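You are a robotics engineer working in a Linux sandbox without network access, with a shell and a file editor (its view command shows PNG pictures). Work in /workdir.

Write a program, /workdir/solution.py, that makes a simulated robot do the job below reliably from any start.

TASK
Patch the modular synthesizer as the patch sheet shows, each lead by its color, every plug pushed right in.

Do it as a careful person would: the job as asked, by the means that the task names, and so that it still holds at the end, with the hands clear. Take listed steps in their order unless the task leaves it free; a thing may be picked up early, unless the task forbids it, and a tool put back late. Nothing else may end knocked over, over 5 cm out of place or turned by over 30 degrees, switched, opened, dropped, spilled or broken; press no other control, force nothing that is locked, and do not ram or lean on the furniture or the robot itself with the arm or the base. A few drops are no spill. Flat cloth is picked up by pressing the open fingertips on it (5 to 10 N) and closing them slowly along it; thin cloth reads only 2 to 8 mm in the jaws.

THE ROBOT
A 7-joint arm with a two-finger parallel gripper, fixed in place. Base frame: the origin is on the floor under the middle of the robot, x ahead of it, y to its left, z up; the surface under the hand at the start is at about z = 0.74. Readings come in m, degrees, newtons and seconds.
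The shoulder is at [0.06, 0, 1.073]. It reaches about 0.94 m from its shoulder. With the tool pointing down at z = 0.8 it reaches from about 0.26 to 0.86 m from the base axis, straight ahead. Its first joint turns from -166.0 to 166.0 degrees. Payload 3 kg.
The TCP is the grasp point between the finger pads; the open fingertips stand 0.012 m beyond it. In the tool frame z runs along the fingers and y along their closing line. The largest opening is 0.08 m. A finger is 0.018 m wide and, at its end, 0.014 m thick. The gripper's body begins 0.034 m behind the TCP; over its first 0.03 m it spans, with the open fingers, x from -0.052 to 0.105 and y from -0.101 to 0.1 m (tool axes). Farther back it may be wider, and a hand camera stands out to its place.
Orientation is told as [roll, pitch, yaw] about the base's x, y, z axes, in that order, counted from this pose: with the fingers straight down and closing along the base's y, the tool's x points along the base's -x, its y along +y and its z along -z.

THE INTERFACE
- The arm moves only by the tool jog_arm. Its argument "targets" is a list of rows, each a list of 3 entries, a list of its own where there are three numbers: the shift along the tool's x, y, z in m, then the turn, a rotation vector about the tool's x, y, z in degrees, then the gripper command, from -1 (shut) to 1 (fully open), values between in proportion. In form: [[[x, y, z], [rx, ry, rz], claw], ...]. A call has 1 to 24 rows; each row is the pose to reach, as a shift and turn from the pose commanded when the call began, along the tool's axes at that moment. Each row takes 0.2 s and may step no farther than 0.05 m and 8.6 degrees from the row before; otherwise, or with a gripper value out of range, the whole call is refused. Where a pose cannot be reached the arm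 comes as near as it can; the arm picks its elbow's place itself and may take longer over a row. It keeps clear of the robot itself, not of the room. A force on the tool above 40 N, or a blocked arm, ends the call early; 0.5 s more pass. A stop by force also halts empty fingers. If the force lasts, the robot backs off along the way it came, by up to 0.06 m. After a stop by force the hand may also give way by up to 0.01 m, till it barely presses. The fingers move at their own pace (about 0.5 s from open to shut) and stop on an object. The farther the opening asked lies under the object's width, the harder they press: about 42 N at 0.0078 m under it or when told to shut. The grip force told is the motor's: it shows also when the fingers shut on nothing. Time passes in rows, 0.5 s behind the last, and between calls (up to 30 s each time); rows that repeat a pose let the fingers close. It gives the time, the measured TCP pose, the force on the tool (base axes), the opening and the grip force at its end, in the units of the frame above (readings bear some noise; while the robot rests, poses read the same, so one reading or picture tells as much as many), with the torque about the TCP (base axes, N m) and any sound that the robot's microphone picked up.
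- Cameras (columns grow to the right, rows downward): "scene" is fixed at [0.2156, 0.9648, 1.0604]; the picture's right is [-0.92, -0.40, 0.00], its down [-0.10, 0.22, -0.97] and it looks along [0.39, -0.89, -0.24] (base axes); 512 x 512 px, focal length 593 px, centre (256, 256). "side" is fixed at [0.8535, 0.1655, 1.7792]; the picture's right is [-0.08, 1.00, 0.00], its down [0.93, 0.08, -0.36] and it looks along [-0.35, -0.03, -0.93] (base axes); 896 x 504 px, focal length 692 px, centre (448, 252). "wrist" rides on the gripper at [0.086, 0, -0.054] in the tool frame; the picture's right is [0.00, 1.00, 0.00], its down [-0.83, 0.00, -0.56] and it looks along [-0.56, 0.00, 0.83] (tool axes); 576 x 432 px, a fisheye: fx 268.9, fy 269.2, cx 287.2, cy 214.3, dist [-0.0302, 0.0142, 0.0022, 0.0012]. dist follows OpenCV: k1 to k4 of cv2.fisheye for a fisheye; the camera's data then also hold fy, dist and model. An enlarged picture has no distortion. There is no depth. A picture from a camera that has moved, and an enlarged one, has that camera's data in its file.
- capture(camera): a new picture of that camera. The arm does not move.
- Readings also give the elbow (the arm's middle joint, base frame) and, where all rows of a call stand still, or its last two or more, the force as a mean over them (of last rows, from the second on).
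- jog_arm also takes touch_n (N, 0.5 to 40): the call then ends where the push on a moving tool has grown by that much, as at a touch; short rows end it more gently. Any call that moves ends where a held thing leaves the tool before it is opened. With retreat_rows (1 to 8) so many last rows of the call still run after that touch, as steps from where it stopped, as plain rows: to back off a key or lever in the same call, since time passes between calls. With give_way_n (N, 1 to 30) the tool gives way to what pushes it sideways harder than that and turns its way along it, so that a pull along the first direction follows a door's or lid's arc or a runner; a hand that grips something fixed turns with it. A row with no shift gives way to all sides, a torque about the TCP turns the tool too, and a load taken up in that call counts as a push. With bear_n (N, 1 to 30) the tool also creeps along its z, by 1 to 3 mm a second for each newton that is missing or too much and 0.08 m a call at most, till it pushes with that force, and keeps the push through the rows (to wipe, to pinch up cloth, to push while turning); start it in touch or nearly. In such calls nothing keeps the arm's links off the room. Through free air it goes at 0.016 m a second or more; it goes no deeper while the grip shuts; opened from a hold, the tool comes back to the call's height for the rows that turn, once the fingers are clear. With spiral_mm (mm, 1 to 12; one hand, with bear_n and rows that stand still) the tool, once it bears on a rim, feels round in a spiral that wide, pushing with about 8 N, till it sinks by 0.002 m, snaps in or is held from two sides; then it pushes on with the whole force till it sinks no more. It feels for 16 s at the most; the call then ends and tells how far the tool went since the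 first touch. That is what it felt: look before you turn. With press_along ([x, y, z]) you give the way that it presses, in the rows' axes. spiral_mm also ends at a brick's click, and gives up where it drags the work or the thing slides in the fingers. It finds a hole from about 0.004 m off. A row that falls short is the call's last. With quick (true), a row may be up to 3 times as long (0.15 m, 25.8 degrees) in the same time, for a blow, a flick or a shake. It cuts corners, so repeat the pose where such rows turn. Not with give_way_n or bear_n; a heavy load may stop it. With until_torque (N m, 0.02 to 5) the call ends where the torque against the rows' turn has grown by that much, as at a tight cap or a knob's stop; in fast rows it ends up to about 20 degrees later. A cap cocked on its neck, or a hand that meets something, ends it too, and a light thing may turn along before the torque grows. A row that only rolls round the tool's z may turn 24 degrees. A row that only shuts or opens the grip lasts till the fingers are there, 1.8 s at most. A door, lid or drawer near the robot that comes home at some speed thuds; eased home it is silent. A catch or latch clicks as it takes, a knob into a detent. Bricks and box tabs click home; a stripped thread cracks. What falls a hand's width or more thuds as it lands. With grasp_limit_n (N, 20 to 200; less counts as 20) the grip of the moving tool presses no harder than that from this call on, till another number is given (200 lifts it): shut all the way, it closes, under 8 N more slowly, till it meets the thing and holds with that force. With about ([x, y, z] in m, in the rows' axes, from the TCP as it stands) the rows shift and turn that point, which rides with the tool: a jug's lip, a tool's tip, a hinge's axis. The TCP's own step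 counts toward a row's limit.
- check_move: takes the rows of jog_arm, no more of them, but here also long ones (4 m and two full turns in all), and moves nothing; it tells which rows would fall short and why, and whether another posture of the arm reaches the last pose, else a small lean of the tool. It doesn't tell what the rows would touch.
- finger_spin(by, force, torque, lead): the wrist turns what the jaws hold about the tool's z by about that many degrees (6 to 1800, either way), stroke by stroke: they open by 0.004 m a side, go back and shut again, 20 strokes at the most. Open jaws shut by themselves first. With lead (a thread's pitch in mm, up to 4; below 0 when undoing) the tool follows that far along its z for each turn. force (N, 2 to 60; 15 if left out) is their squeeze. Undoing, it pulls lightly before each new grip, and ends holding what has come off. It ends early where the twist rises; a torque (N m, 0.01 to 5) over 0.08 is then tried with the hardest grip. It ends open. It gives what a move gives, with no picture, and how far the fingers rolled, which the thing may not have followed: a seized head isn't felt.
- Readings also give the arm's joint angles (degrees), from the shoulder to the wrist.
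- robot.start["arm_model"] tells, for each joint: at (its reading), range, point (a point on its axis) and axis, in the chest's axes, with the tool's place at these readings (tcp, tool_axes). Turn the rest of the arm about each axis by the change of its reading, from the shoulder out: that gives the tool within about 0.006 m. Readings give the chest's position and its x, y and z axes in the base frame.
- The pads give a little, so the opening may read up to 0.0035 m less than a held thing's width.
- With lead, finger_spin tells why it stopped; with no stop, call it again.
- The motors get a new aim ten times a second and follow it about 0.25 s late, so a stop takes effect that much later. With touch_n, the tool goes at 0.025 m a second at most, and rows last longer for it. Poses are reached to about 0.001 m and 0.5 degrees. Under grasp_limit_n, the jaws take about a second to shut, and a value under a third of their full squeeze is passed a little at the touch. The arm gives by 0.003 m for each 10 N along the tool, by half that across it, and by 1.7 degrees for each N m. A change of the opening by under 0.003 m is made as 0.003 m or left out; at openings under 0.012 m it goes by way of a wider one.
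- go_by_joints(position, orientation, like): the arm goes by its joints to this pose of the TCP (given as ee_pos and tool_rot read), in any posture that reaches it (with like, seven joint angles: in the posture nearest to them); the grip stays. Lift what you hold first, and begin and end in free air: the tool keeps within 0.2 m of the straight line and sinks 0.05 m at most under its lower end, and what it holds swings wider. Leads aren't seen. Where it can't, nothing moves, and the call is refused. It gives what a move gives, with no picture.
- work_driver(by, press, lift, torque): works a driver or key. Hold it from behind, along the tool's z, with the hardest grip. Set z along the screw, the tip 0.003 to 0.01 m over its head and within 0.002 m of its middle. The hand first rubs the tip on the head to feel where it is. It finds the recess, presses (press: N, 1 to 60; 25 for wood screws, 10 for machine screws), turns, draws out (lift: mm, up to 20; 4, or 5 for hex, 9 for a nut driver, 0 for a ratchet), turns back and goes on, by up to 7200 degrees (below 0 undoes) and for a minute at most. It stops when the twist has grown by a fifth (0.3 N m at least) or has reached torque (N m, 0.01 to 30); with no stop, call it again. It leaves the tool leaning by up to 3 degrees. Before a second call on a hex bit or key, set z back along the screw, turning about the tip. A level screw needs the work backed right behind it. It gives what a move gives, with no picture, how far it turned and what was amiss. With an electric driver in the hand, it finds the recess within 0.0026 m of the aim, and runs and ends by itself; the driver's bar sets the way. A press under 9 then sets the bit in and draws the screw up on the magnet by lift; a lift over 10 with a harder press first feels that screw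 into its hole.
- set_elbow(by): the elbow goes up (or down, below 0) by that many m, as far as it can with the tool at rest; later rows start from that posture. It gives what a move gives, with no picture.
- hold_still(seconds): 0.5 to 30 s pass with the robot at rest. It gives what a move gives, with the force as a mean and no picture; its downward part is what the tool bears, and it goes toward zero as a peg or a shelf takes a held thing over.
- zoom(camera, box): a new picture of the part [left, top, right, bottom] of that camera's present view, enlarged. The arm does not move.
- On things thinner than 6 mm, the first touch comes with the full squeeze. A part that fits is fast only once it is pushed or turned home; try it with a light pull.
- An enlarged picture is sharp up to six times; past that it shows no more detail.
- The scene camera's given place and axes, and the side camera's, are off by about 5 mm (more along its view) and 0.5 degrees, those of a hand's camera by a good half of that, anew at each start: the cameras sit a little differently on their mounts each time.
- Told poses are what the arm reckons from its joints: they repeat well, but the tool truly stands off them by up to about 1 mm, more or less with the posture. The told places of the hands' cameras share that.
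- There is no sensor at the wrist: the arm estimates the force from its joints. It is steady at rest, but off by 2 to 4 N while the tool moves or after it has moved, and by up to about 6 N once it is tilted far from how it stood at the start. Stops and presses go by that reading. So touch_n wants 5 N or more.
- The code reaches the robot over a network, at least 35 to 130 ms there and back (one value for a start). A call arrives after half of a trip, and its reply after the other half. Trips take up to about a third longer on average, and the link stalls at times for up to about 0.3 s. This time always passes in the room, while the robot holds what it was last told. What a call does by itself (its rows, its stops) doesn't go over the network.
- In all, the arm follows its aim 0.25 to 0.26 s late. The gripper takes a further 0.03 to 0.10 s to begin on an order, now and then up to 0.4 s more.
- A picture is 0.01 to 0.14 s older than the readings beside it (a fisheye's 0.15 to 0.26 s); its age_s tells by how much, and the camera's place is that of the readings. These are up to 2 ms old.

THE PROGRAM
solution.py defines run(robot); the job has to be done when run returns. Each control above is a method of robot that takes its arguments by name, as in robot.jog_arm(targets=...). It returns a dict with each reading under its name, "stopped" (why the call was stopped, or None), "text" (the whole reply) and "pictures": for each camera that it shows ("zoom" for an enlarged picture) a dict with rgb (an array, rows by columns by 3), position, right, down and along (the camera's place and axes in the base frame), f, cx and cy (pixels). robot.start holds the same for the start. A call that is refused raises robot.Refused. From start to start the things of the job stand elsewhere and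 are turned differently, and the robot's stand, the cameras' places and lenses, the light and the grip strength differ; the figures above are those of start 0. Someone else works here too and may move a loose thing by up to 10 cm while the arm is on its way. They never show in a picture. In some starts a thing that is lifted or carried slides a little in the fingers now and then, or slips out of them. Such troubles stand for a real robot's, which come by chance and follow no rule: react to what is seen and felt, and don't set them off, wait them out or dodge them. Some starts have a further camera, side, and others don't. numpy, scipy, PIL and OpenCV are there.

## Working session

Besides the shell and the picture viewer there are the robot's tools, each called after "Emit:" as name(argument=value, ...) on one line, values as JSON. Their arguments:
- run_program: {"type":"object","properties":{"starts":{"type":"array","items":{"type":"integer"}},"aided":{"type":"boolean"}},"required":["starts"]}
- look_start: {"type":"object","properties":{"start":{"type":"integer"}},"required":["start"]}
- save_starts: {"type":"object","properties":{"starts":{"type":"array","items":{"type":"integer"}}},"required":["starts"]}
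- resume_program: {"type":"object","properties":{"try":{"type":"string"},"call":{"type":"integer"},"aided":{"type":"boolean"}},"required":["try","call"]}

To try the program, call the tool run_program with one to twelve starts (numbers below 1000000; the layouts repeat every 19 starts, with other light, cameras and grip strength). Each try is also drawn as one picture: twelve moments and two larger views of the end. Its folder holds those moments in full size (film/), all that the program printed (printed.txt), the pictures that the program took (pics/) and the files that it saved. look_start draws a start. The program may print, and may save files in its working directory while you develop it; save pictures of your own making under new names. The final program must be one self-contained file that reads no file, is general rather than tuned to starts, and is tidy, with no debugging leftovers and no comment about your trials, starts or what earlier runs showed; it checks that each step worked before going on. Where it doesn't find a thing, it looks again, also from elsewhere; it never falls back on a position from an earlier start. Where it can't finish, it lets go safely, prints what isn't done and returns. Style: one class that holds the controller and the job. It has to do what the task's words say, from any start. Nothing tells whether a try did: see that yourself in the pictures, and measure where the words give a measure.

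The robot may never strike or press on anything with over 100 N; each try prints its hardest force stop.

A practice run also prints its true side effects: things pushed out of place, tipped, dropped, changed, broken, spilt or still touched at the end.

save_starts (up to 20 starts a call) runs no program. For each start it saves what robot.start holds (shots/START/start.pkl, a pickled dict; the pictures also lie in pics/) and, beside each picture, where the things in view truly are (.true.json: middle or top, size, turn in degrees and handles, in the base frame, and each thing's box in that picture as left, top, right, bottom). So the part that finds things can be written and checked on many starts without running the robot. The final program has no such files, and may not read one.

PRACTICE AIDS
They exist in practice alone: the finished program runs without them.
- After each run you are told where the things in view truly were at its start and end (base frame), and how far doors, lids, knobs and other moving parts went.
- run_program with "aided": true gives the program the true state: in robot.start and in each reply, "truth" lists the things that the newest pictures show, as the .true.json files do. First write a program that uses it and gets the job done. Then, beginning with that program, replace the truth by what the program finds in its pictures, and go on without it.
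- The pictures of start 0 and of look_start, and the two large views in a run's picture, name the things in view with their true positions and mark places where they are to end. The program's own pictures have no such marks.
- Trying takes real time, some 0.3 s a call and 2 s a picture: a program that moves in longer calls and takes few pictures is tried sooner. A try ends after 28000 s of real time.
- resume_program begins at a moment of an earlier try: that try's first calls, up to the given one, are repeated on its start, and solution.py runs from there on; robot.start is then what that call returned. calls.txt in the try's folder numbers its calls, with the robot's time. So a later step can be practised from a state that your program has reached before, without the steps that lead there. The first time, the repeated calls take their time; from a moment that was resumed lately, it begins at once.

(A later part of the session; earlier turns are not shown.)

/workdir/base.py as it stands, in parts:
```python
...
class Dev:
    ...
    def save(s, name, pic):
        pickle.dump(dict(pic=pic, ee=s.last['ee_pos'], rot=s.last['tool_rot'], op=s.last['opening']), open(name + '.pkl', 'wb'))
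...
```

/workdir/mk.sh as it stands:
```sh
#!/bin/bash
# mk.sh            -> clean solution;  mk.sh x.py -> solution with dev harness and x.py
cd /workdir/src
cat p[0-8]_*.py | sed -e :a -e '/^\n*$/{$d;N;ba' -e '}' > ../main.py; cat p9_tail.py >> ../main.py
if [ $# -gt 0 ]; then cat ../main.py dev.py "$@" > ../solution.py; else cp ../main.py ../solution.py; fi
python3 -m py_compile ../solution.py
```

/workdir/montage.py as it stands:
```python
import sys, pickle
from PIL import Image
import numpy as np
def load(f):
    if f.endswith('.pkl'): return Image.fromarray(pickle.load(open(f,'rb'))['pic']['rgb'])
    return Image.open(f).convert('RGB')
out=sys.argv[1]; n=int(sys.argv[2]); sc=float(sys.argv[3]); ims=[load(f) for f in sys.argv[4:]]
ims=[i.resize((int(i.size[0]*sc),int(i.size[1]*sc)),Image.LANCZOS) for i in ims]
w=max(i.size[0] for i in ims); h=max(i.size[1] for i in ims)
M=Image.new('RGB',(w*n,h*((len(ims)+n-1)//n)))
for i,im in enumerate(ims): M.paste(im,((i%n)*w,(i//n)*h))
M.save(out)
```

View /workdir/runs/053_start126/film.png

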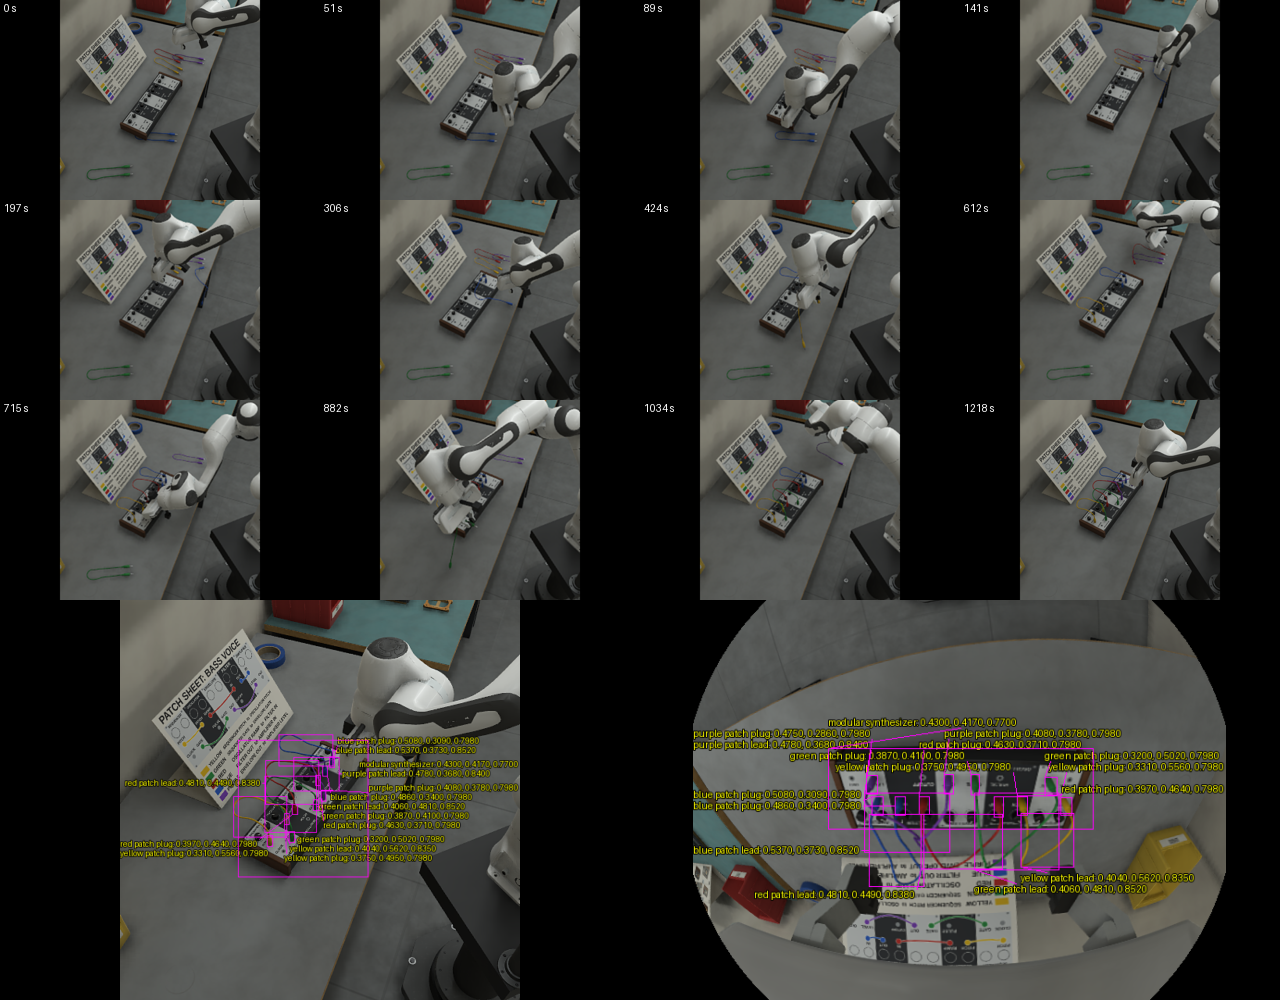

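Emit:
run_program(starts=[176,144,165,185,130,131,132,190000,570008,950014])

```text
start 176: the program ran to its end; ended at 1597 s after 1159 calls; force stops 0; side effects: none; picture: runs/054_start176/film.png
truly, at the start (base frame, m): yellow patch lead middle [0.466, 0.16, 0.743]; yellow patch plug middle [0.371, 0.107, 0.746], turned -51.0 degrees; yellow patch plug middle [0.395, 0.077, 0.746], turned -51.0 degrees; green patch lead middle [0.107, 0.693, 0.744]; green patch plug middle [0.008, 0.646, 0.746], turned -54.0 degrees; green patch plug middle [0.035, 0.615, 0.746], turned -56.0 degrees; red patch lead middle [0.616, 0.216, 0.743]; red patch plug middle [0.53, 0.15, 0.746], turned -43.0 degrees; red patch plug middle [0.558, 0.124, 0.746], turned -43.0 degrees; blue patch lead middle [0.063, 0.6, 0.743]; blue patch plug middle [-0.017, 0.527, 0.746], turned -37.0 degrees; blue patch plug middle [0.013, 0.503, 0.746], turned -37.0 degrees; purple patch lead middle [0.662, 0.156, 0.743]; purple patch plug middle [0.585, 0.081, 0.746], turned -36.0 degrees; purple patch plug middle [0.615, 0.059, 0.746], turned -36.0 degrees; modular synthesizer middle [0.278, 0.42, 0.77], turned -33.0 degrees
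truly, at the end (base frame, m): yellow patch lead middle [0.183, 0.539, 0.831]; yellow patch plug middle [0.199, 0.471, 0.798], turned 78.0 degrees; yellow patch plug middle [0.135, 0.512, 0.798], turned -26.0 degrees; green patch lead middle [0.217, 0.481, 0.857]; green patch plug middle [0.145, 0.458, 0.798], turned -32.0 degrees; green patch plug middle [0.241, 0.396, 0.798], turned 18.0 degrees; red patch lead middle [0.309, 0.471, 0.856]; red patch plug middle [0.23, 0.451, 0.798], turned -34.0 degrees; red patch plug middle [0.326, 0.389, 0.798], turned 10.0 degrees; blue patch lead middle [0.394, 0.413, 0.827]; blue patch plug middle [0.358, 0.368, 0.798], turned -17.0 degrees; blue patch plug middle [0.39, 0.348, 0.798], turned 110.0 degrees; purple patch lead middle [0.348, 0.4, 0.856]; purple patch plug middle [0.273, 0.376, 0.798], turned -24.0 degrees; purple patch plug middle [0.368, 0.314, 0.798], turned 12.0 degrees; modular synthesizer middle [0.278, 0.42, 0.77], turned -33.0 degrees
yellow lead: the plug did not find its jack
purple lead: the plug did not find its jack
All leads are patched.

start 144: the program ran to its end; ended at 1359 s after 1025 calls; force stops 0; side effects: none; picture: runs/054_start144/film.png
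truly, at the start (base frame, m): yellow patch lead middle [0.674, 0.4, 0.743]; yellow patch plug middle [0.61, 0.313, 0.746], turned -27.0 degrees; yellow patch plug middle [0.644, 0.296, 0.746], turned -27.0 degrees; green patch lead middle [0.282, 0.741, 0.743]; green patch plug middle [0.174, 0.74, 0.746], turned -80.0 degrees; green patch plug middle [0.181, 0.703, 0.746], turned -80.0 degrees; red patch lead middle [0.664, 0.225, 0.743]; red patch plug middle [0.556, 0.215, 0.746], turned -75.0 degrees; red patch plug middle [0.566, 0.179, 0.746], turned -75.0 degrees; blue patch lead middle [0.326, 0.633, 0.743]; blue patch plug middle [0.23, 0.582, 0.746], turned -52.0 degrees; blue patch plug middle [0.253, 0.552, 0.746], turned -52.0 degrees; purple patch lead middle [0.71, 0.133, 0.743]; purple patch plug middle [0.602, 0.128, 0.746], turned -78.0 degrees; purple patch plug middle [0.61, 0.091, 0.746], turned -78.0 degrees
truly, at the end (base frame, m): yellow patch lead middle [0.463, 0.668, 0.829]; yellow patch plug middle [0.388, 0.674, 0.798], turned -162.0 degrees; yellow patch plug middle [0.432, 0.613, 0.798], turned -56.0 degrees; green patch lead middle [0.464, 0.593, 0.849]; green patch plug middle [0.378, 0.62, 0.798], turned -144.0 degrees; green patch plug middle [0.444, 0.527, 0.798], turned -55.0 degrees; red patch lead middle [0.536, 0.557, 0.828]; red patch plug middle [0.454, 0.582, 0.798], turned -174.0 degrees; red patch plug middle [0.521, 0.489, 0.798], turned -54.0 degrees; blue patch lead middle [0.606, 0.477, 0.836]; blue patch plug middle [0.543, 0.458, 0.798], turned -138.0 degrees; blue patch plug middle [0.565, 0.427, 0.798], turned -58.0 degrees; purple patch lead middle [0.545, 0.49, 0.848]; purple patch plug middle [0.466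, 0.497, 0.798], turned -54.0 degrees; purple patch plug middle [0.533, 0.404, 0.798], turned 8.0 degrees; modular synthesizer middle [0.488, 0.535, 0.77], turned -54.0 degrees
All leads are patched.

start 165: the program ran to its end; ended at 1688 s after 1211 calls; force stops 0; side effects: none; picture: runs/054_start165/film.png
truly, at the start (base frame, m): yellow patch lead middle [0.406, 0.302, 0.743]; yellow patch plug middle [0.345, 0.213, 0.746], turned -24.0 degrees; yellow patch plug middle [0.38, 0.198, 0.746], turned -24.0 degrees; green patch lead middle [0.057, 0.693, 0.743]; green patch plug middle [-0.031, 0.631, 0.746], turned -45.0 degrees; green patch plug middle [-0.005, 0.604, 0.746], turned -45.0 degrees; red patch lead middle [0.475, 0.189, 0.743]; red patch plug middle [0.408, 0.104, 0.746], turned -29.0 degrees; red patch plug middle [0.441, 0.086, 0.746], turned -29.0 degrees; blue patch lead middle [0.071, 0.548, 0.743]; blue patch plug middle [-0.01, 0.476, 0.746], turned -38.0 degrees; blue patch plug middle [0.02, 0.452, 0.746], turned -38.0 degrees; purple patch lead middle [0.677, 0.155, 0.743]; purple patch plug middle [0.571, 0.134, 0.746], turned -69.0 degrees; purple patch plug middle [0.584, 0.099, 0.746], turned -69.0 degrees; modular synthesizer middle [0.341, 0.43, 0.77], turned -39.0 degrees
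truly, at the end (base frame, m): yellow patch lead middle [0.2, 0.521, 0.814]; yellow patch plug middle [0.204, 0.544, 0.798], turned -85.0 degrees; yellow patch plug middle [0.263, 0.496, 0.798], turned -30.0 degrees; green patch lead middle [0.288, 0.489, 0.836]; green patch plug middle [0.209, 0.489, 0.798], turned -38.0 degrees; green patch plug middle [0.297, 0.418, 0.798], turned 53.0 degrees; red patch lead middle [0.379, 0.478, 0.833]; red patch plug middle [0.293, 0.473, 0.798], turned -137.0 degrees; red patch plug middle [0.382, 0.401, 0.798], turned -39.0 degrees; blue patch lead middle [0.45, 0.419, 0.824]; blue patch plug middle [0.411, 0.377, 0.798], turned -33.0 degrees; blue patch plug middle [0.441, 0.353, 0.798], turned 90.0 degrees; purple patch lead middle [0.404, 0.408, 0.85]; purple patch plug middle [0.327, 0.394, 0.798], turned -38.0 degrees; purple patch plug middle [0.416, 0.322, 0.798], turned 44.0 degrees; modular synthesizer middle [0.337, 0.437, 0.77], turned -39.0 degrees
yellow lead: something was under the fingers
yellow lead: the fingers did not get it
yellow lead: the fingers did not get it
All leads are patched.

start 185: the program ran to its end; ended at 1902 s after 1279 calls; force stops 0; side effects: none; picture: runs/054_start185/film.png
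truly, at the start (base frame, m): yellow patch lead middle [0.586, 0.302, 0.743]; yellow patch plug middle [0.483, 0.269, 0.746], turned -62.0 degrees; yellow patch plug middle [0.501, 0.236, 0.746], turned -62.0 degrees; green patch lead middle [-0.011, 0.712, 0.743]; green patch plug middle [-0.084, 0.632, 0.746], turned -33.0 degrees; green patch plug middle [-0.052, 0.612, 0.746], turned -33.0 degrees; red patch lead middle [0.405, 0.208, 0.743]; red patch plug middle [0.33, 0.131, 0.746], turned -34.0 degrees; red patch plug middle [0.361, 0.109, 0.746], turned -34.0 degrees; blue patch lead middle [0.069, 0.523, 0.743]; blue patch plug middle [0.06, 0.469, 0.746], turned -68.0 degrees; blue patch plug middle [0.074, 0.434, 0.746], turned -68.0 degrees; purple patch lead middle [0.573, 0.114, 0.743]; purple patch plug middle [0.47, 0.08, 0.746], turned -62.0 degrees; purple patch plug middle [0.488, 0.046, 0.746], turned -62.0 degrees; modular synthesizer middle [0.274, 0.422, 0.77], turned -45.0 degrees
truly, at the end (base frame, m): yellow patch lead middle [0.226, 0.559, 0.847]; yellow patch plug middle [0.154, 0.543, 0.798], turned -108.0 degrees; yellow patch plug middle [0.207, 0.489, 0.798], turned -35.0 degrees; green patch lead middle [0.238, 0.483, 0.859]; green patch plug middle [0.152, 0.488, 0.798], turned -130.0 degrees; green patch plug middle [0.232, 0.407, 0.798], turned -45.0 degrees; red patch lead middle [0.32, 0.462, 0.842]; red patch plug middle [0.234, 0.462, 0.798], turned -112.0 degrees; red patch plug middle [0.314, 0.382, 0.798], turned -45.0 degrees; blue patch lead middle [0.37, 0.343, 0.808]; blue patch plug middle [0.341, 0.355, 0.798], turned -33.0 degrees; blue patch plug middle [0.368, 0.328, 0.798], turned -178.0 degrees; purple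 patch lead middle [0.339, 0.385, 0.853]; purple patch plug middle [0.259, 0.38, 0.798], turned -44.0 degrees; purple patch plug middle [0.34, 0.299, 0.798], turned -8.0 degrees; modular synthesizer middle [0.274, 0.422, 0.77], turned -45.0 degrees
blue lead: the fingers did not get it
All leads are patched.

start 130: the program ran to its end; ended at 1787 s after 1207 calls; force stops 0; side effects: none; picture: runs/054_start130/film.png
truly, at the start (base frame, m): yellow patch lead middle [0.642, 0.22, 0.743]; yellow patch plug middle [0.553, 0.159, 0.746], turned -46.0 degrees; yellow patch plug middle [0.579, 0.132, 0.746], turned -46.0 degrees; green patch lead middle [0.162, 0.628, 0.744]; green patch plug middle [0.069, 0.571, 0.746], turned -47.0 degrees; green patch plug middle [0.096, 0.543, 0.746], turned -49.0 degrees; red patch lead middle [0.564, 0.11, 0.743]; red patch plug middle [0.47, 0.067, 0.746], turned -17.0 degrees; red patch plug middle [0.507, 0.056, 0.746], turned -17.0 degrees; blue patch lead middle [0.154, 0.567, 0.743]; blue patch plug middle [0.108, 0.469, 0.746], turned -16.0 degrees; blue patch plug middle [0.145, 0.459, 0.746], turned -16.0 degrees; purple patch lead middle [0.723, 0.054, 0.743]; purple patch plug middle [0.625, 0.008, 0.746], turned -55.0 degrees; purple patch plug middle [0.647, -0.023, 0.746], turned -55.0 degrees; modular synthesizer middle [0.403, 0.36, 0.77], turned -65.0 degrees
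truly, at the end (base frame, m): yellow patch lead middle [0.396, 0.503, 0.831]; yellow patch plug middle [0.362, 0.447, 0.798], turned -44.0 degrees; yellow patch plug middle [0.33, 0.515, 0.798], turned 12.0 degrees; green patch lead middle [0.388, 0.42, 0.85]; green patch plug middle [0.31, 0.464, 0.798], turned -141.0 degrees; green patch plug middle [0.358, 0.361, 0.798], turned -60.0 degrees; red patch lead middle [0.384, 0.332, 0.82]; red patch plug middle [0.379, 0.412, 0.798], turned 121.0 degrees; red patch plug middle [0.427, 0.309, 0.798], turned -63.0 degrees; blue patch lead middle [0.505, 0.287, 0.858]; blue patch plug middle [0.443, 0.274, 0.798], turned -60.0 degrees; blue patch plug middle [0.459, 0.24, 0.798], turned -28.0 degrees; purple patch lead middle [0.454, 0.293, 0.859]; purple patch plug middle [0.375, 0.326, 0.798], turned -111.0 degrees; purple patch plug middle [0.423, 0.223, 0.798], turned -76.0 degrees; modular synthesizer middle [0.403, 0.36, 0.77], turned -65.0 degrees
green lead: the plug did not find its jack
All leads are patched.

start 131: the program ran to its end; ended at 1345 s after 979 calls; force stops 0; side effects: none; picture: runs/054_start131/film.png
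truly, at the start (base frame, m): yellow patch lead middle [0.631, 0.44, 0.743]; yellow patch plug middle [0.583, 0.343, 0.746], turned -16.0 degrees; yellow patch plug middle [0.62, 0.333, 0.746], turned -16.0 degrees; green patch lead middle [0.225, 0.797, 0.743]; green patch plug middle [0.117, 0.802, 0.746], turned -83.0 degrees; green patch plug middle [0.122, 0.764, 0.746], turned -83.0 degrees; red patch lead middle [0.609, 0.293, 0.743]; red patch plug middle [0.518, 0.231, 0.746], turned -28.0 degrees; red patch plug middle [0.551, 0.214, 0.746], turned -28.0 degrees; blue patch lead middle [0.251, 0.624, 0.743]; blue patch plug middle [0.165, 0.559, 0.746], turned -43.0 degrees; blue patch plug middle [0.192, 0.533, 0.746], turned -43.0 degrees; purple patch lead middle [0.787, 0.319, 0.743]; purple patch plug middle [0.699, 0.256, 0.746], turned -44.0 degrees; purple patch plug middle [0.727, 0.229, 0.746], turned -44.0 degrees
truly, at the end (base frame, m): yellow patch lead middle [0.356, 0.68, 0.829]; yellow patch plug middle [0.28, 0.667, 0.798], turned -150.0 degrees; yellow patch plug middle [0.34, 0.62, 0.798], turned -43.0 degrees; green patch lead middle [0.36, 0.62, 0.847]; green patch plug middle [0.374, 0.541, 0.798], turned 48.0 degrees; green patch plug middle [0.285, 0.612, 0.798], turned -49.0 degrees; red patch lead middle [0.454, 0.586, 0.841]; red patch plug middle [0.369, 0.596, 0.798], turned -135.0 degrees; red patch plug middle [0.458, 0.524, 0.798], turned -35.0 degrees; blue patch lead middle [0.538, 0.543, 0.839]; blue patch plug middle [0.488, 0.501, 0.798], turned -68.0 degrees; blue patch plug middle [0.517, 0.477, 0.798], turned -43.0 degrees; purple patch lead middle [0.479, 0.534, 0.85]; purple patch plug middle [0.403, 0.517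, 0.798], turned -39.0 degrees; purple patch plug middle [0.492, 0.446, 0.798], turned 17.0 degrees; modular synthesizer middle [0.414, 0.56, 0.77], turned -39.0 degrees
All leads are patched.

start 132: the program ran to its end; ended at 1091 s after 770 calls; force stops 0; side effects: none; picture: runs/054_start132/film.png
truly, at the start (base frame, m): yellow patch lead middle [0.593, 0.306, 0.743]; yellow patch plug middle [0.509, 0.237, 0.746], turned -41.0 degrees; yellow patch plug middle [0.538, 0.212, 0.746], turned -41.0 degrees; green patch lead middle [0.091, 0.771, 0.743]; green patch plug middle [0.018, 0.692, 0.746], turned -33.0 degrees; green patch plug middle [0.05, 0.671, 0.746], turned -33.0 degrees; red patch lead middle [0.571, 0.203, 0.743]; red patch plug middle [0.477, 0.147, 0.746], turned -47.0 degrees; red patch plug middle [0.503, 0.12, 0.746], turned -47.0 degrees; blue patch lead middle [0.095, 0.59, 0.743]; blue patch plug middle [-0.002, 0.543, 0.746], turned -54.0 degrees; blue patch plug middle [0.02, 0.512, 0.746], turned -54.0 degrees; purple patch lead middle [0.665, 0.223, 0.743]; purple patch plug middle [0.579, 0.159, 0.746], turned -44.0 degrees; purple patch plug middle [0.606, 0.132, 0.746], turned -44.0 degrees; modular synthesizer middle [0.346, 0.45, 0.77], turned -32.0 degrees
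truly, at the end (base frame, m): yellow patch lead middle [0.26, 0.575, 0.839]; yellow patch plug middle [0.201, 0.54, 0.798], turned -29.0 degrees; yellow patch plug middle [0.266, 0.5, 0.798], turned 61.0 degrees; green patch lead middle [0.297, 0.501, 0.85]; green patch plug middle [0.212, 0.486, 0.798], turned -148.0 degrees; green patch plug middle [0.309, 0.426, 0.798], turned -20.0 degrees; red patch lead middle [0.363, 0.504, 0.83]; red patch plug middle [0.298, 0.48, 0.798], turned -19.0 degrees; red patch plug middle [0.395, 0.42, 0.798], turned 78.0 degrees; blue patch lead middle [0.469, 0.443, 0.826]; blue patch plug middle [0.427, 0.4, 0.798], turned -30.0 degrees; blue patch plug middle [0.459, 0.38, 0.798], turned 94.0 degrees; purple patch lead middle [0.402, 0.431, 0.844]; purple patch plug middle [0.341, 0.406, 0.798], turned -30.0 degrees; purple patch plug middle [0.438, 0.346, 0.798], turned 56.0 degrees; modular synthesizer middle [0.346, 0.45, 0.77], turned -32.0 degrees
All leads are patched.

start 190000: the program ran to its end; ended at 1282 s after 888 calls; force stops 0; side effects: none; picture: runs/054_start190000/film.png
truly, at the start (base frame, m): yellow patch lead middle [0.513, 0.004, 0.743]; yellow patch plug middle [0.415, -0.041, 0.746], turned -56.0 degrees; yellow patch plug middle [0.436, -0.072, 0.746], turned -56.0 degrees; green patch lead middle [0.605, 0.535, 0.743]; green patch plug middle [0.498, 0.52, 0.746], turned -72.0 degrees; green patch plug middle [0.51, 0.484, 0.746], turned -72.0 degrees; red patch lead middle [0.657, -0.258, 0.743]; red patch plug middle [0.563, -0.204, 0.746], turned -109.0 degrees; red patch plug middle [0.55, -0.24, 0.746], turned -109.0 degrees; blue patch lead middle [0.521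, 0.394, 0.743]; blue patch plug middle [0.415, 0.375, 0.746], turned -70.0 degrees; blue patch plug middle [0.428, 0.34, 0.746], turned -70.0 degrees; purple patch lead middle [0.529, -0.263, 0.743]; purple patch plug middle [0.421, -0.254, 0.746], turned -60.0 degrees; purple patch plug middle [0.439, -0.287, 0.746], turned -60.0 degrees
truly, at the end (base frame, m): yellow patch lead middle [0.609, 0.335, 0.855]; yellow patch plug middle [0.577, 0.255, 0.798], turned -63.0 degrees; yellow patch plug middle [0.573, 0.331, 0.798], turned -80.0 degrees; green patch lead middle [0.595, 0.228, 0.854]; green patch plug middle [0.535, 0.291, 0.798], turned 169.0 degrees; green patch plug middle [0.542, 0.177, 0.798], turned -86.0 degrees; red patch lead middle [0.642, 0.171, 0.843]; red patch plug middle [0.58, 0.217, 0.798], turned -85.0 degrees; red patch plug middle [0.587, 0.104, 0.798], turned 1.0 degrees; blue patch lead middle [0.654, 0.055, 0.848]; blue patch plug middle [0.589, 0.066, 0.798], turned -109.0 degrees; blue patch plug middle [0.592, 0.028, 0.798], turned -88.0 degrees; purple patch lead middle [0.586, 0.054, 0.855]; purple patch plug middle [0.545, 0.139, 0.798], turned -82.0 degrees; purple patch plug middle [0.552, 0.025, 0.798], turned -85.0 degrees; modular synthesizer middle [0.583, 0.16, 0.77], turned -86.0 degrees
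All leads are patched.

start 570008: the program ran to its end; ended at 1363 s after 930 calls; force stops 0; side effects: none; picture: runs/054_start570008/film.png
truly, at the start (base frame, m): yellow patch lead middle [0.455, 0.323, 0.743]; yellow patch plug middle [0.386, 0.241, 0.746], turned -30.0 degrees; yellow patch plug middle [0.418, 0.222, 0.746], turned -30.0 degrees; green patch lead middle [0.021, 0.753, 0.743]; green patch plug middle [-0.034, 0.66, 0.746], turned -21.0 degrees; green patch plug middle [0.002, 0.646, 0.746], turned -21.0 degrees; red patch lead middle [0.542, 0.142, 0.743]; red patch plug middle [0.445, 0.095, 0.746], turned -54.0 degrees; red patch plug middle [0.467, 0.064, 0.746], turned -54.0 degrees; blue patch lead middle [0.091, 0.626, 0.743]; blue patch plug middle [0.042, 0.529, 0.746], turned -17.0 degrees; blue patch plug middle [0.079, 0.518, 0.746], turned -17.0 degrees; purple patch lead middle [0.723, 0.143, 0.743]; purple patch plug middle [0.617, 0.123, 0.746], turned -69.0 degrees; purple patch plug middle [0.63, 0.088, 0.746], turned -69.0 degrees; modular synthesizer middle [0.376, 0.479, 0.77], turned -42.0 degrees
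truly, at the end (base frame, m): yellow patch lead middle [0.307, 0.567, 0.838]; yellow patch plug middle [0.238, 0.592, 0.798], turned 148.0 degrees; yellow patch plug middle [0.296, 0.542, 0.798], turned -41.0 degrees; green patch lead middle [0.325, 0.538, 0.856]; green patch plug middle [0.241, 0.536, 0.798], turned -128.0 degrees; green patch plug middle [0.328, 0.462, 0.798], turned -16.0 degrees; red patch lead middle [0.392, 0.529, 0.828]; red patch plug middle [0.325, 0.517, 0.798], turned -29.0 degrees; red patch plug middle [0.411, 0.443, 0.798], turned 92.0 degrees; blue patch lead middle [0.483, 0.458, 0.825]; blue patch plug middle [0.44, 0.418, 0.798], turned -37.0 degrees; blue patch plug middle [0.469, 0.393, 0.797], turned 54.0 degrees; purple patch lead middle [0.434, 0.452, 0.847]; purple patch plug middle [0.357, 0.437, 0.798], turned -28.0 degrees; purple patch plug middle [0.443, 0.363, 0.798], turned 5.0 degrees; modular synthesizer middle [0.368, 0.48, 0.77], turned -41.0 degrees
All leads are patched.

start 950014: the program ran to its end; ended at 1390 s after 1009 calls; force stops 5, the hardest at 85 N; side effects: none; picture: runs/054_start950014/film.png
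truly, at the start (base frame, m): yellow patch lead middle [0.586, 0.302, 0.743]; yellow patch plug middle [0.483, 0.269, 0.746], turned -62.0 degrees; yellow patch plug middle [0.501, 0.236, 0.746], turned -62.0 degrees; green patch lead middle [-0.011, 0.712, 0.743]; green patch plug middle [-0.084, 0.632, 0.746], turned -33.0 degrees; green patch plug middle [-0.052, 0.612, 0.746], turned -33.0 degrees; red patch lead middle [0.405, 0.208, 0.743]; red patch plug middle [0.33, 0.131, 0.746], turned -34.0 degrees; red patch plug middle [0.361, 0.109, 0.746], turned -34.0 degrees; blue patch lead middle [0.069, 0.523, 0.743]; blue patch plug middle [0.06, 0.469, 0.746], turned -68.0 degrees; blue patch plug middle [0.074, 0.434, 0.746], turned -68.0 degrees; purple patch lead middle [0.573, 0.114, 0.743]; purple patch plug middle [0.47, 0.08, 0.746], turned -62.0 degrees; purple patch plug middle [0.488, 0.046, 0.746], turned -62.0 degrees
truly, at the end (base frame, m): yellow patch lead middle [0.226, 0.558, 0.849]; yellow patch plug middle [0.154, 0.543, 0.798], turned -109.0 degrees; yellow patch plug middle [0.207, 0.489, 0.798], turned -36.0 degrees; green patch lead middle [0.237, 0.484, 0.861]; green patch plug middle [0.152, 0.488, 0.798], turned -111.0 degrees; green patch plug middle [0.232, 0.407, 0.798], turned -45.0 degrees; red patch lead middle [0.319, 0.462, 0.853]; red patch plug middle [0.234, 0.462, 0.798], turned -108.0 degrees; red patch plug middle [0.315, 0.382, 0.798], turned -35.0 degrees; blue patch lead middle [0.311, 0.376, 0.803]; blue patch plug middle [0.341, 0.355, 0.798], turned -45.0 degrees; blue patch plug middle [0.368, 0.328, 0.798], turned 25.0 degrees; purple patch lead middle [0.339, 0.385, 0.854]; purple patch plug middle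 [0.259, 0.38, 0.798], turned -46.0 degrees; purple patch plug middle [0.34, 0.3, 0.798], turned -10.0 degrees; modular synthesizer middle [0.274, 0.422, 0.77], turned -45.0 degrees
All leads are patched.
```

```bash
cd /workdir/runs/054_start950014; ls; ls film; ls pics | wc -l; head -5 calls.txt | cut -c1-400; grep -n -i "force\|stop" calls.txt | cut -c1-300 | head -40
```

```text
calls.txt
film
film.png
pics
printed.txt
solution.py
00_0s.png
01_49s.png
02_86s.png
03_144s.png
04_227s.png
05_320s.png
06_492s.png
07_640s.png
08_789s.png
09_973s.png
10_1139s.png
11_1390s.png
366
1 0.1 s capture
2 3.0 s go_by_joints
3 4.1 s hold_still
4 4.1 s capture
5 6.7 s go_by_joints
```

View /workdir/runs/054_start950014/film.png

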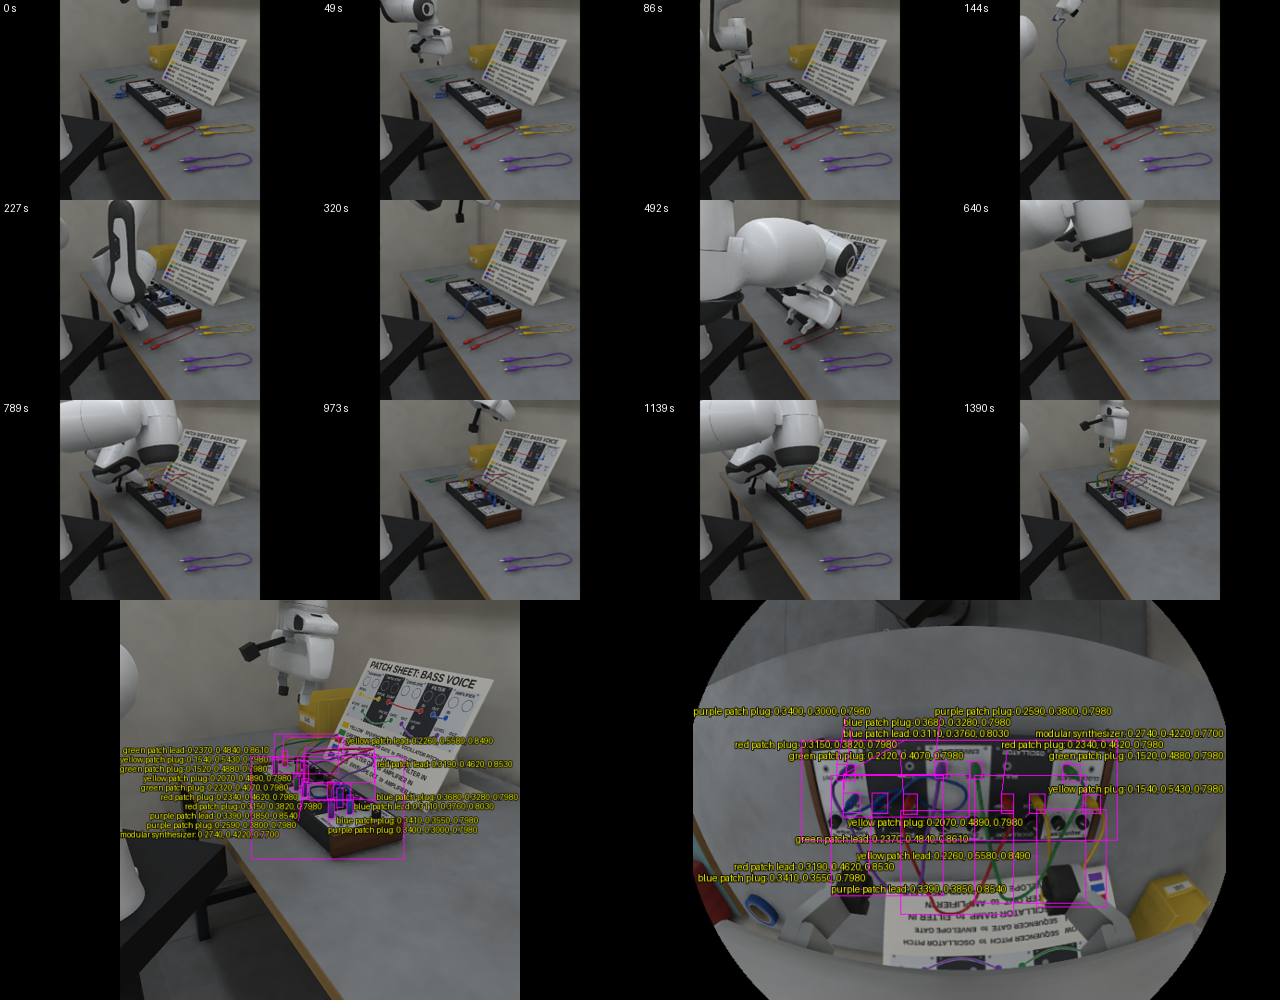

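```bash
cd /workdir/runs/054_start950014; python3 - <<'E'
L=[l.split() for l in open('calls.txt')]
out=[];prev=0;run=[]
for l in L:
    n,t,name=int(l[0]),float(l[1]),l[3]
    if name=='jog_arm': run.append((n,round(t-prev,1)))
    else:
        if len(run)>9: print(run[0][0],'-',run[-1][0],'t',prev,len(run),[d for _,d in run])
        run=[]
    prev=t
print(set(len(l) for l in L))
E
ls pics | head -8; cat pics/$(ls pics | grep json | head -1) | head -30; cat /workdir/mkres.py /workdir/res.sh
```

```text
71 - 81 t 92.7 11 [1.5, 0.7, 1.7, 1.7, 3.4, 3.4, 0.8, 1.7, 1.3, 1.2, 1.5]
129 - 140 t 177.3 12 [1.7, 1.2, 3.2, 2.5, 2.0, 1.9, 1.2, 1.7, 1.4, 1.1, 1.6, 1.2]
303 - 313 t 428.4 11 [1.7, 1.2, 3.1, 2.6, 1.9, 1.5, 1.2, 1.7, 1.4, 1.1, 1.8]
377 - 408 t 572.8 32 [1.8, 1.1, 2.0, 0.8, 1.1, 1.1, 2.1, 0.8, 1.1, 1.2, 1.9, 0.7, 1.2, 1.1, 2.1, 0.7, 1.2, 1.1, 1.9, 0.7, 1.2, 1.1, 3.2, 2.5, 2.1, 1.6, 1.2, 2.1, 1.7, 1.5, 1.5, 1.2]
446 - 457 t 640.3 12 [1.8, 1.1, 3.2, 2.7, 2.4, 1.7, 1.1, 1.8, 1.4, 1.1, 1.5, 1.3]
513 - 523 t 734.9 11 [1.7, 1.2, 2.9, 2.8, 2.3, 1.6, 1.1, 2.0, 1.3, 1.2, 1.5]
561 - 571 t 800.2 11 [1.8, 1.1, 3.0, 2.7, 2.3, 1.8, 1.1, 1.8, 1.3, 1.2, 1.5]
596 - 645 t 894.0 50 [4.1, 1.3, 3.0, 0.9, 1.8, 1.3, 1.0, 0.9, 0.9, 1.0, 0.9, 1.6, 0.9, 1.0, 1.5, 1.6, 0.9, 1.0, 0.9, 0.9, 1.0, 1.5, 1.0, 0.9, 1.1, 1.2, 2.1, 1.0, 0.9, 1.0, 0.9, 0.9, 1.4, 1.0, 0.9, 1.0, 1.3, 1.0, 0.9, 0.9, 1.4, 0.9, 1.0, 0.9, 1.0, 0.9, 1.5, 1.2, 1.8, 1.8]
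651 - 705 t 969.5 55 [4.1, 1.4, 2.9, 1.6, 1.3, 0.9, 1.0, 0.9, 1.0, 0.9, 1.8, 1.5, 0.9, 1.0, 0.9, 1.4, 0.9, 1.0, 0.9, 0.9, 1.6, 0.9, 1.0, 0.9, 1.4, 1.1, 2.1, 2.0, 0.9, 0.9, 1.0, 0.9, 1.0, 1.5, 1.0, 1.3, 0.9, 1.0, 0.9, 1.0, 1.5, 1.0, 0.9, 1.2, 0.9, 1.0, 0.9, 1.0, 2.1, 1.2, 1.9, 2.0, 1.1, 1.6, 1.7]
772 - 783 t 1082.2 12 [1.7, 1.1, 3.2, 2.7, 2.4, 1.5, 1.1, 1.8, 1.6, 2.0, 1.6, 1.2]
821 - 831 t 1147.9 11 [1.7, 1.2, 3.1, 2.9, 1.9, 2.0, 1.1, 1.8, 1.3, 1.2, 1.5]
880 - 891 t 1238.2 12 [1.7, 1.2, 3.1, 2.6, 1.9, 1.8, 1.1, 1.8, 1.5, 1.9, 1.6, 1.2]
932 - 944 t 1308.6 13 [1.7, 1.2, 2.9, 2.8, 2.3, 1.4, 1.1, 1.8, 1.3, 1.0, 1.5, 1.6, 1.2]
{4}
000_scene.json
000_scene.png
000_side.json
000_side.png
000_wrist.json
000_wrist.png
001_wrist.json
001_wrist.png
{"position": [0.555, -0.4529, 1.1627], "right": [0.9545, 0.2982, 0.0], "down": [0.1179, -0.3772, -0.9186], "along": [-0.2739, 0.8768, -0.3952], "f": 607.2, "cx": 256.0, "cy": 256.0, "age_s": 0.047}# mkres.py start 'python statements'  -> src/x8.py for resume_program
import sys, pickle, numpy as np
n = int(sys.argv[1]); st = pickle.load(open(f'shots/{n}/start.pkl', 'rb'))
def lit(x):
    if isinstance(x, dict): return {k: lit(v) for k, v in x.items() if k != 'rgb'}
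    return np.asarray(x).tolist() if isinstance(x, (np.ndarray, np.generic, list, tuple)) else x
d = {k: lit(st[k]) for k in ('arm_model', 'chest axes', 'chest position', 'ee_pos', 'tool_rot', 'opening')}
d['pictures'] = {'wrist': lit(st['pictures']['wrist'])}
body = '\n'.join('        ' + l for l in sys.argv[2].split('\n'))
open('src/x8.py', 'w').write(f'''
START = {d!r}
def run(robot):
    w = START['pictures']['wrist']
    for k in ('position', 'right', 'down', 'along'): w[k] = np.array(w[k])
    w['rgb'] = np.zeros((432, 576, 3), np.uint8)
    p = Proxy(robot); now = p.start; p.start = START
    s = Patcher(p); s.state = now; s.opening = now['opening']
    try:
{body}
    except Enough: log('GAVE UP')
    finally: log('END', s.robot.t, 'cpu', time.process_time())
''')
#!/bin/bash
# res.sh start case errors seated colour jackA jackB
python3 mkres.py $1 "s.case = np.array($2); s.errors[:] = np.array($3) / 1000; s.calibrated = True
s.seated = $4; s.firm = set(s.seated)
s.set_opening(0.08); s.look_at(s.from_panel(-0.03, 0), 0.3, s.case[3], 0.3); a = s.capture(); s.look_at(s.from_panel(-0.03, 0), 0.3, s.case[3], -0.25); s.study_table([a, s.capture()]); s.read_sheet()
s.last_seen['$5'] = s.from_panel(-0.15, s.JACKS['$6'][1], -0.047)
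s.patch_lead('$5', ('$6', '$7'))
print(s.seated.keys(), s.firm)"
./mk.sh x8.py
```

```bash
cd /workdir/runs/054_start950014; python3 - <<'E'
L=[l.split() for l in open('calls.txt')]
k=0
for l in L:
    if l[3] in('capture','zoom'):
        k+=1
        if 555<int(l[0])<730: print(l[0],l[1],l[3],k)
print(k)
print(' '.join(f"{l[0]}:{l[3][:2]}" for l in L[570:600]), '...', ' '.join(f"{l[0]}:{l[3][:2]}" for l in L[643:653]), '...',' '.join(f"{l[0]}:{l[3][:2]}" for l in L[703:715]))
E
ls pics | grep png | sed -n '115,140p' | tr '\n' ' '
```

```text
559 780.6 zoom 116
560 780.6 zoom 117
577 808.6 capture 118
583 816.9 zoom 119
586 819.2 zoom 120
589 821.8 zoom 121
648 896.4 zoom 122
711 978.7 zoom 123
714 981.1 zoom 124
717 984.1 zoom 125
724 994.9 zoom 126
729 1000.8 capture 127
180
571:jo 572:go 573:go 574:go 575:go 576:ho 577:ca 578:go 579:go 580:go 581:go 582:ho 583:zo 584:go 585:ho 586:zo 587:go 588:ho 589:zo 590:jo 591:go 592:go 593:go 594:go 595:go 596:jo 597:jo 598:jo 599:jo 600:jo ... 644:jo 645:jo 646:go 647:ho 648:zo 649:jo 650:go 651:jo 652:jo 653:jo ... 704:jo 705:jo 706:go 707:go 708:go 709:go 710:ho 711:zo 712:go 713:ho 714:zo 715:go
517_zoom.png 520_zoom.png 524_zoom.png 528_zoom.png 532_zoom.png 540_zoom.png 543_zoom.png 562_zoom.png 563_zoom.png 580_wrist.png 583_wrist.png 584_zoom.png 588_zoom.png 592_zoom.png 599_zoom.png 602_zoom.png 611_zoom.png 612_zoom.png 630_wrist.png 636_zoom.png 639_zoom.png 642_zoom.png 703_zoom.png 768_zoom.png 771_zoom.png 774_zoom.png 
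```

```bash
cd /workdir/runs/054_start950014; python3 /workdir/montage.py /workdir/m.png 3 1 pics/611_zoom.png pics/612_zoom.png pics/636_zoom.png pics/639_zoom.png pics/642_zoom.png pics/703_zoom.png pics/768_zoom.png pics/771_zoom.png pics/774_zoom.png; python3 -c "
from PIL import Image; im=Image.open('/workdir/m.png'); print(im.size); im.thumbnail((1500,1500)); im.save('/workdir/m.png')"
```

```text
(1728, 1728)
```

View /workdir/m.png

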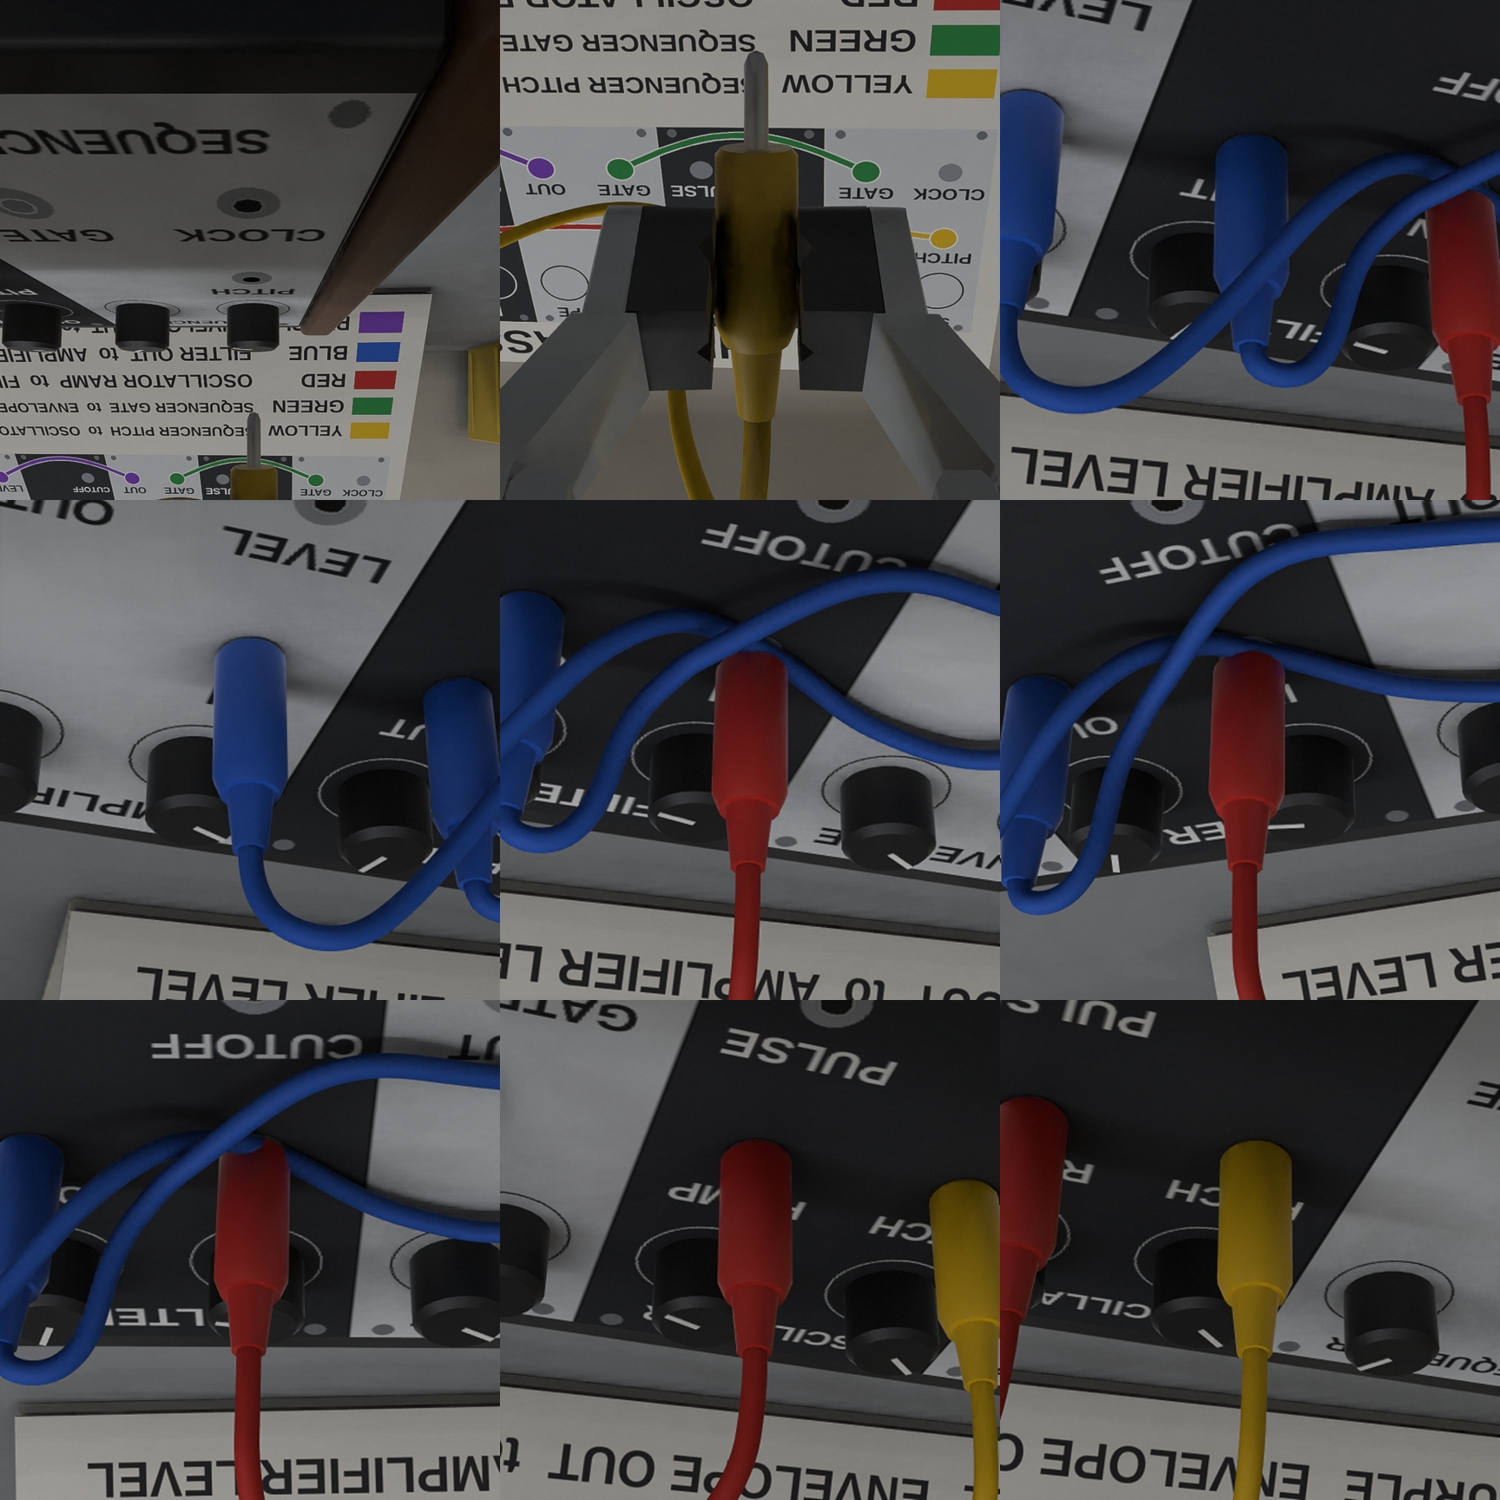

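Emit:
save_starts(starts=[950014])

```text
shots/950014: start.pkl, pics/000_scene.true.json, pics/000_wrist.true.json, pics/000_side.true.json
```

```bash
cd /workdir; python3 mkres.py 950014 "s.case = np.array([0.274, 0.422, 0.787, np.radians(45)])
s.seated = {'FILTER OUT': 'blue', 'AMPLIFIER IN': 'blue', 'FILTER IN': 'red', 'OSCILLATOR RAMP': 'red', 'OSCILLATOR PITCH': 'yellow', 'SEQUENCER PITCH': 'yellow'}; s.firm = set(s.seated)
s.set_opening(0.08); s.check_case()
try: s.calibrate()
except s.Trouble as e: log(e); s.calibrated = True
s.attempt('red', s.make_sure, 'FILTER IN')
s.press_home('FILTER IN'); s.press_home('FILTER IN')"; ./mk.sh x8.py
```

```text
(no output)
```

Emit:
resume_program(try="054_start950014", call=589)

```text
start 950014: the program ran to its end; ended at 1319 s after 380 calls; force stops 6, the hardest at 103 N; side effects: none; picture: runs/056_start950014/film.png
truly, at the start (base frame, m): yellow patch lead middle [0.586, 0.302, 0.743]; yellow patch plug middle [0.483, 0.269, 0.746], turned -62.0 degrees; yellow patch plug middle [0.501, 0.236, 0.746], turned -62.0 degrees; green patch lead middle [-0.011, 0.712, 0.743]; green patch plug middle [-0.084, 0.632, 0.746], turned -33.0 degrees; green patch plug middle [-0.052, 0.612, 0.746], turned -33.0 degrees; red patch lead middle [0.405, 0.208, 0.743]; red patch plug middle [0.33, 0.131, 0.746], turned -34.0 degrees; red patch plug middle [0.361, 0.109, 0.746], turned -34.0 degrees; blue patch lead middle [0.069, 0.523, 0.743]; blue patch plug middle [0.06, 0.469, 0.746], turned -68.0 degrees; blue patch plug middle [0.074, 0.434, 0.746], turned -68.0 degrees; purple patch lead middle [0.573, 0.114, 0.743]; purple patch plug middle [0.47, 0.08, 0.746], turned -62.0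 degrees; purple patch plug middle [0.488, 0.046, 0.746], turned -62.0 degrees
truly, at the end (base frame, m): yellow patch lead middle [0.227, 0.557, 0.85]; yellow patch plug middle [0.154, 0.543, 0.798], turned -108.0 degrees; yellow patch plug middle [0.207, 0.49, 0.798], turned -37.0 degrees; green patch lead middle [-0.01, 0.713, 0.743]; green patch plug middle [-0.084, 0.632, 0.746], turned -33.0 degrees; green patch plug middle [-0.054, 0.617, 0.746], turned -36.0 degrees; red patch lead middle [0.321, 0.461, 0.853]; red patch plug middle [0.234, 0.463, 0.798], turned -108.0 degrees; red patch plug middle [0.315, 0.382, 0.8], turned -52.0 degrees; blue patch lead middle [0.312, 0.376, 0.802]; blue patch plug middle [0.342, 0.354, 0.798], turned -45.0 degrees; blue patch plug middle [0.368, 0.328, 0.798], turned 25.0 degrees; purple patch lead middle [0.573, 0.114, 0.743]; purple patch plug middle [0.47, 0.08, 0.746], turned -62.0 degrees; purple patch plug middle [0.488, 0.046, 0.746], turned -62.0 degrees; modular synthesizer middle [0.274, 0.422, 0.77], turned -45.0 degrees
red lead: its plug was not seen to be right in FILTER IN
```

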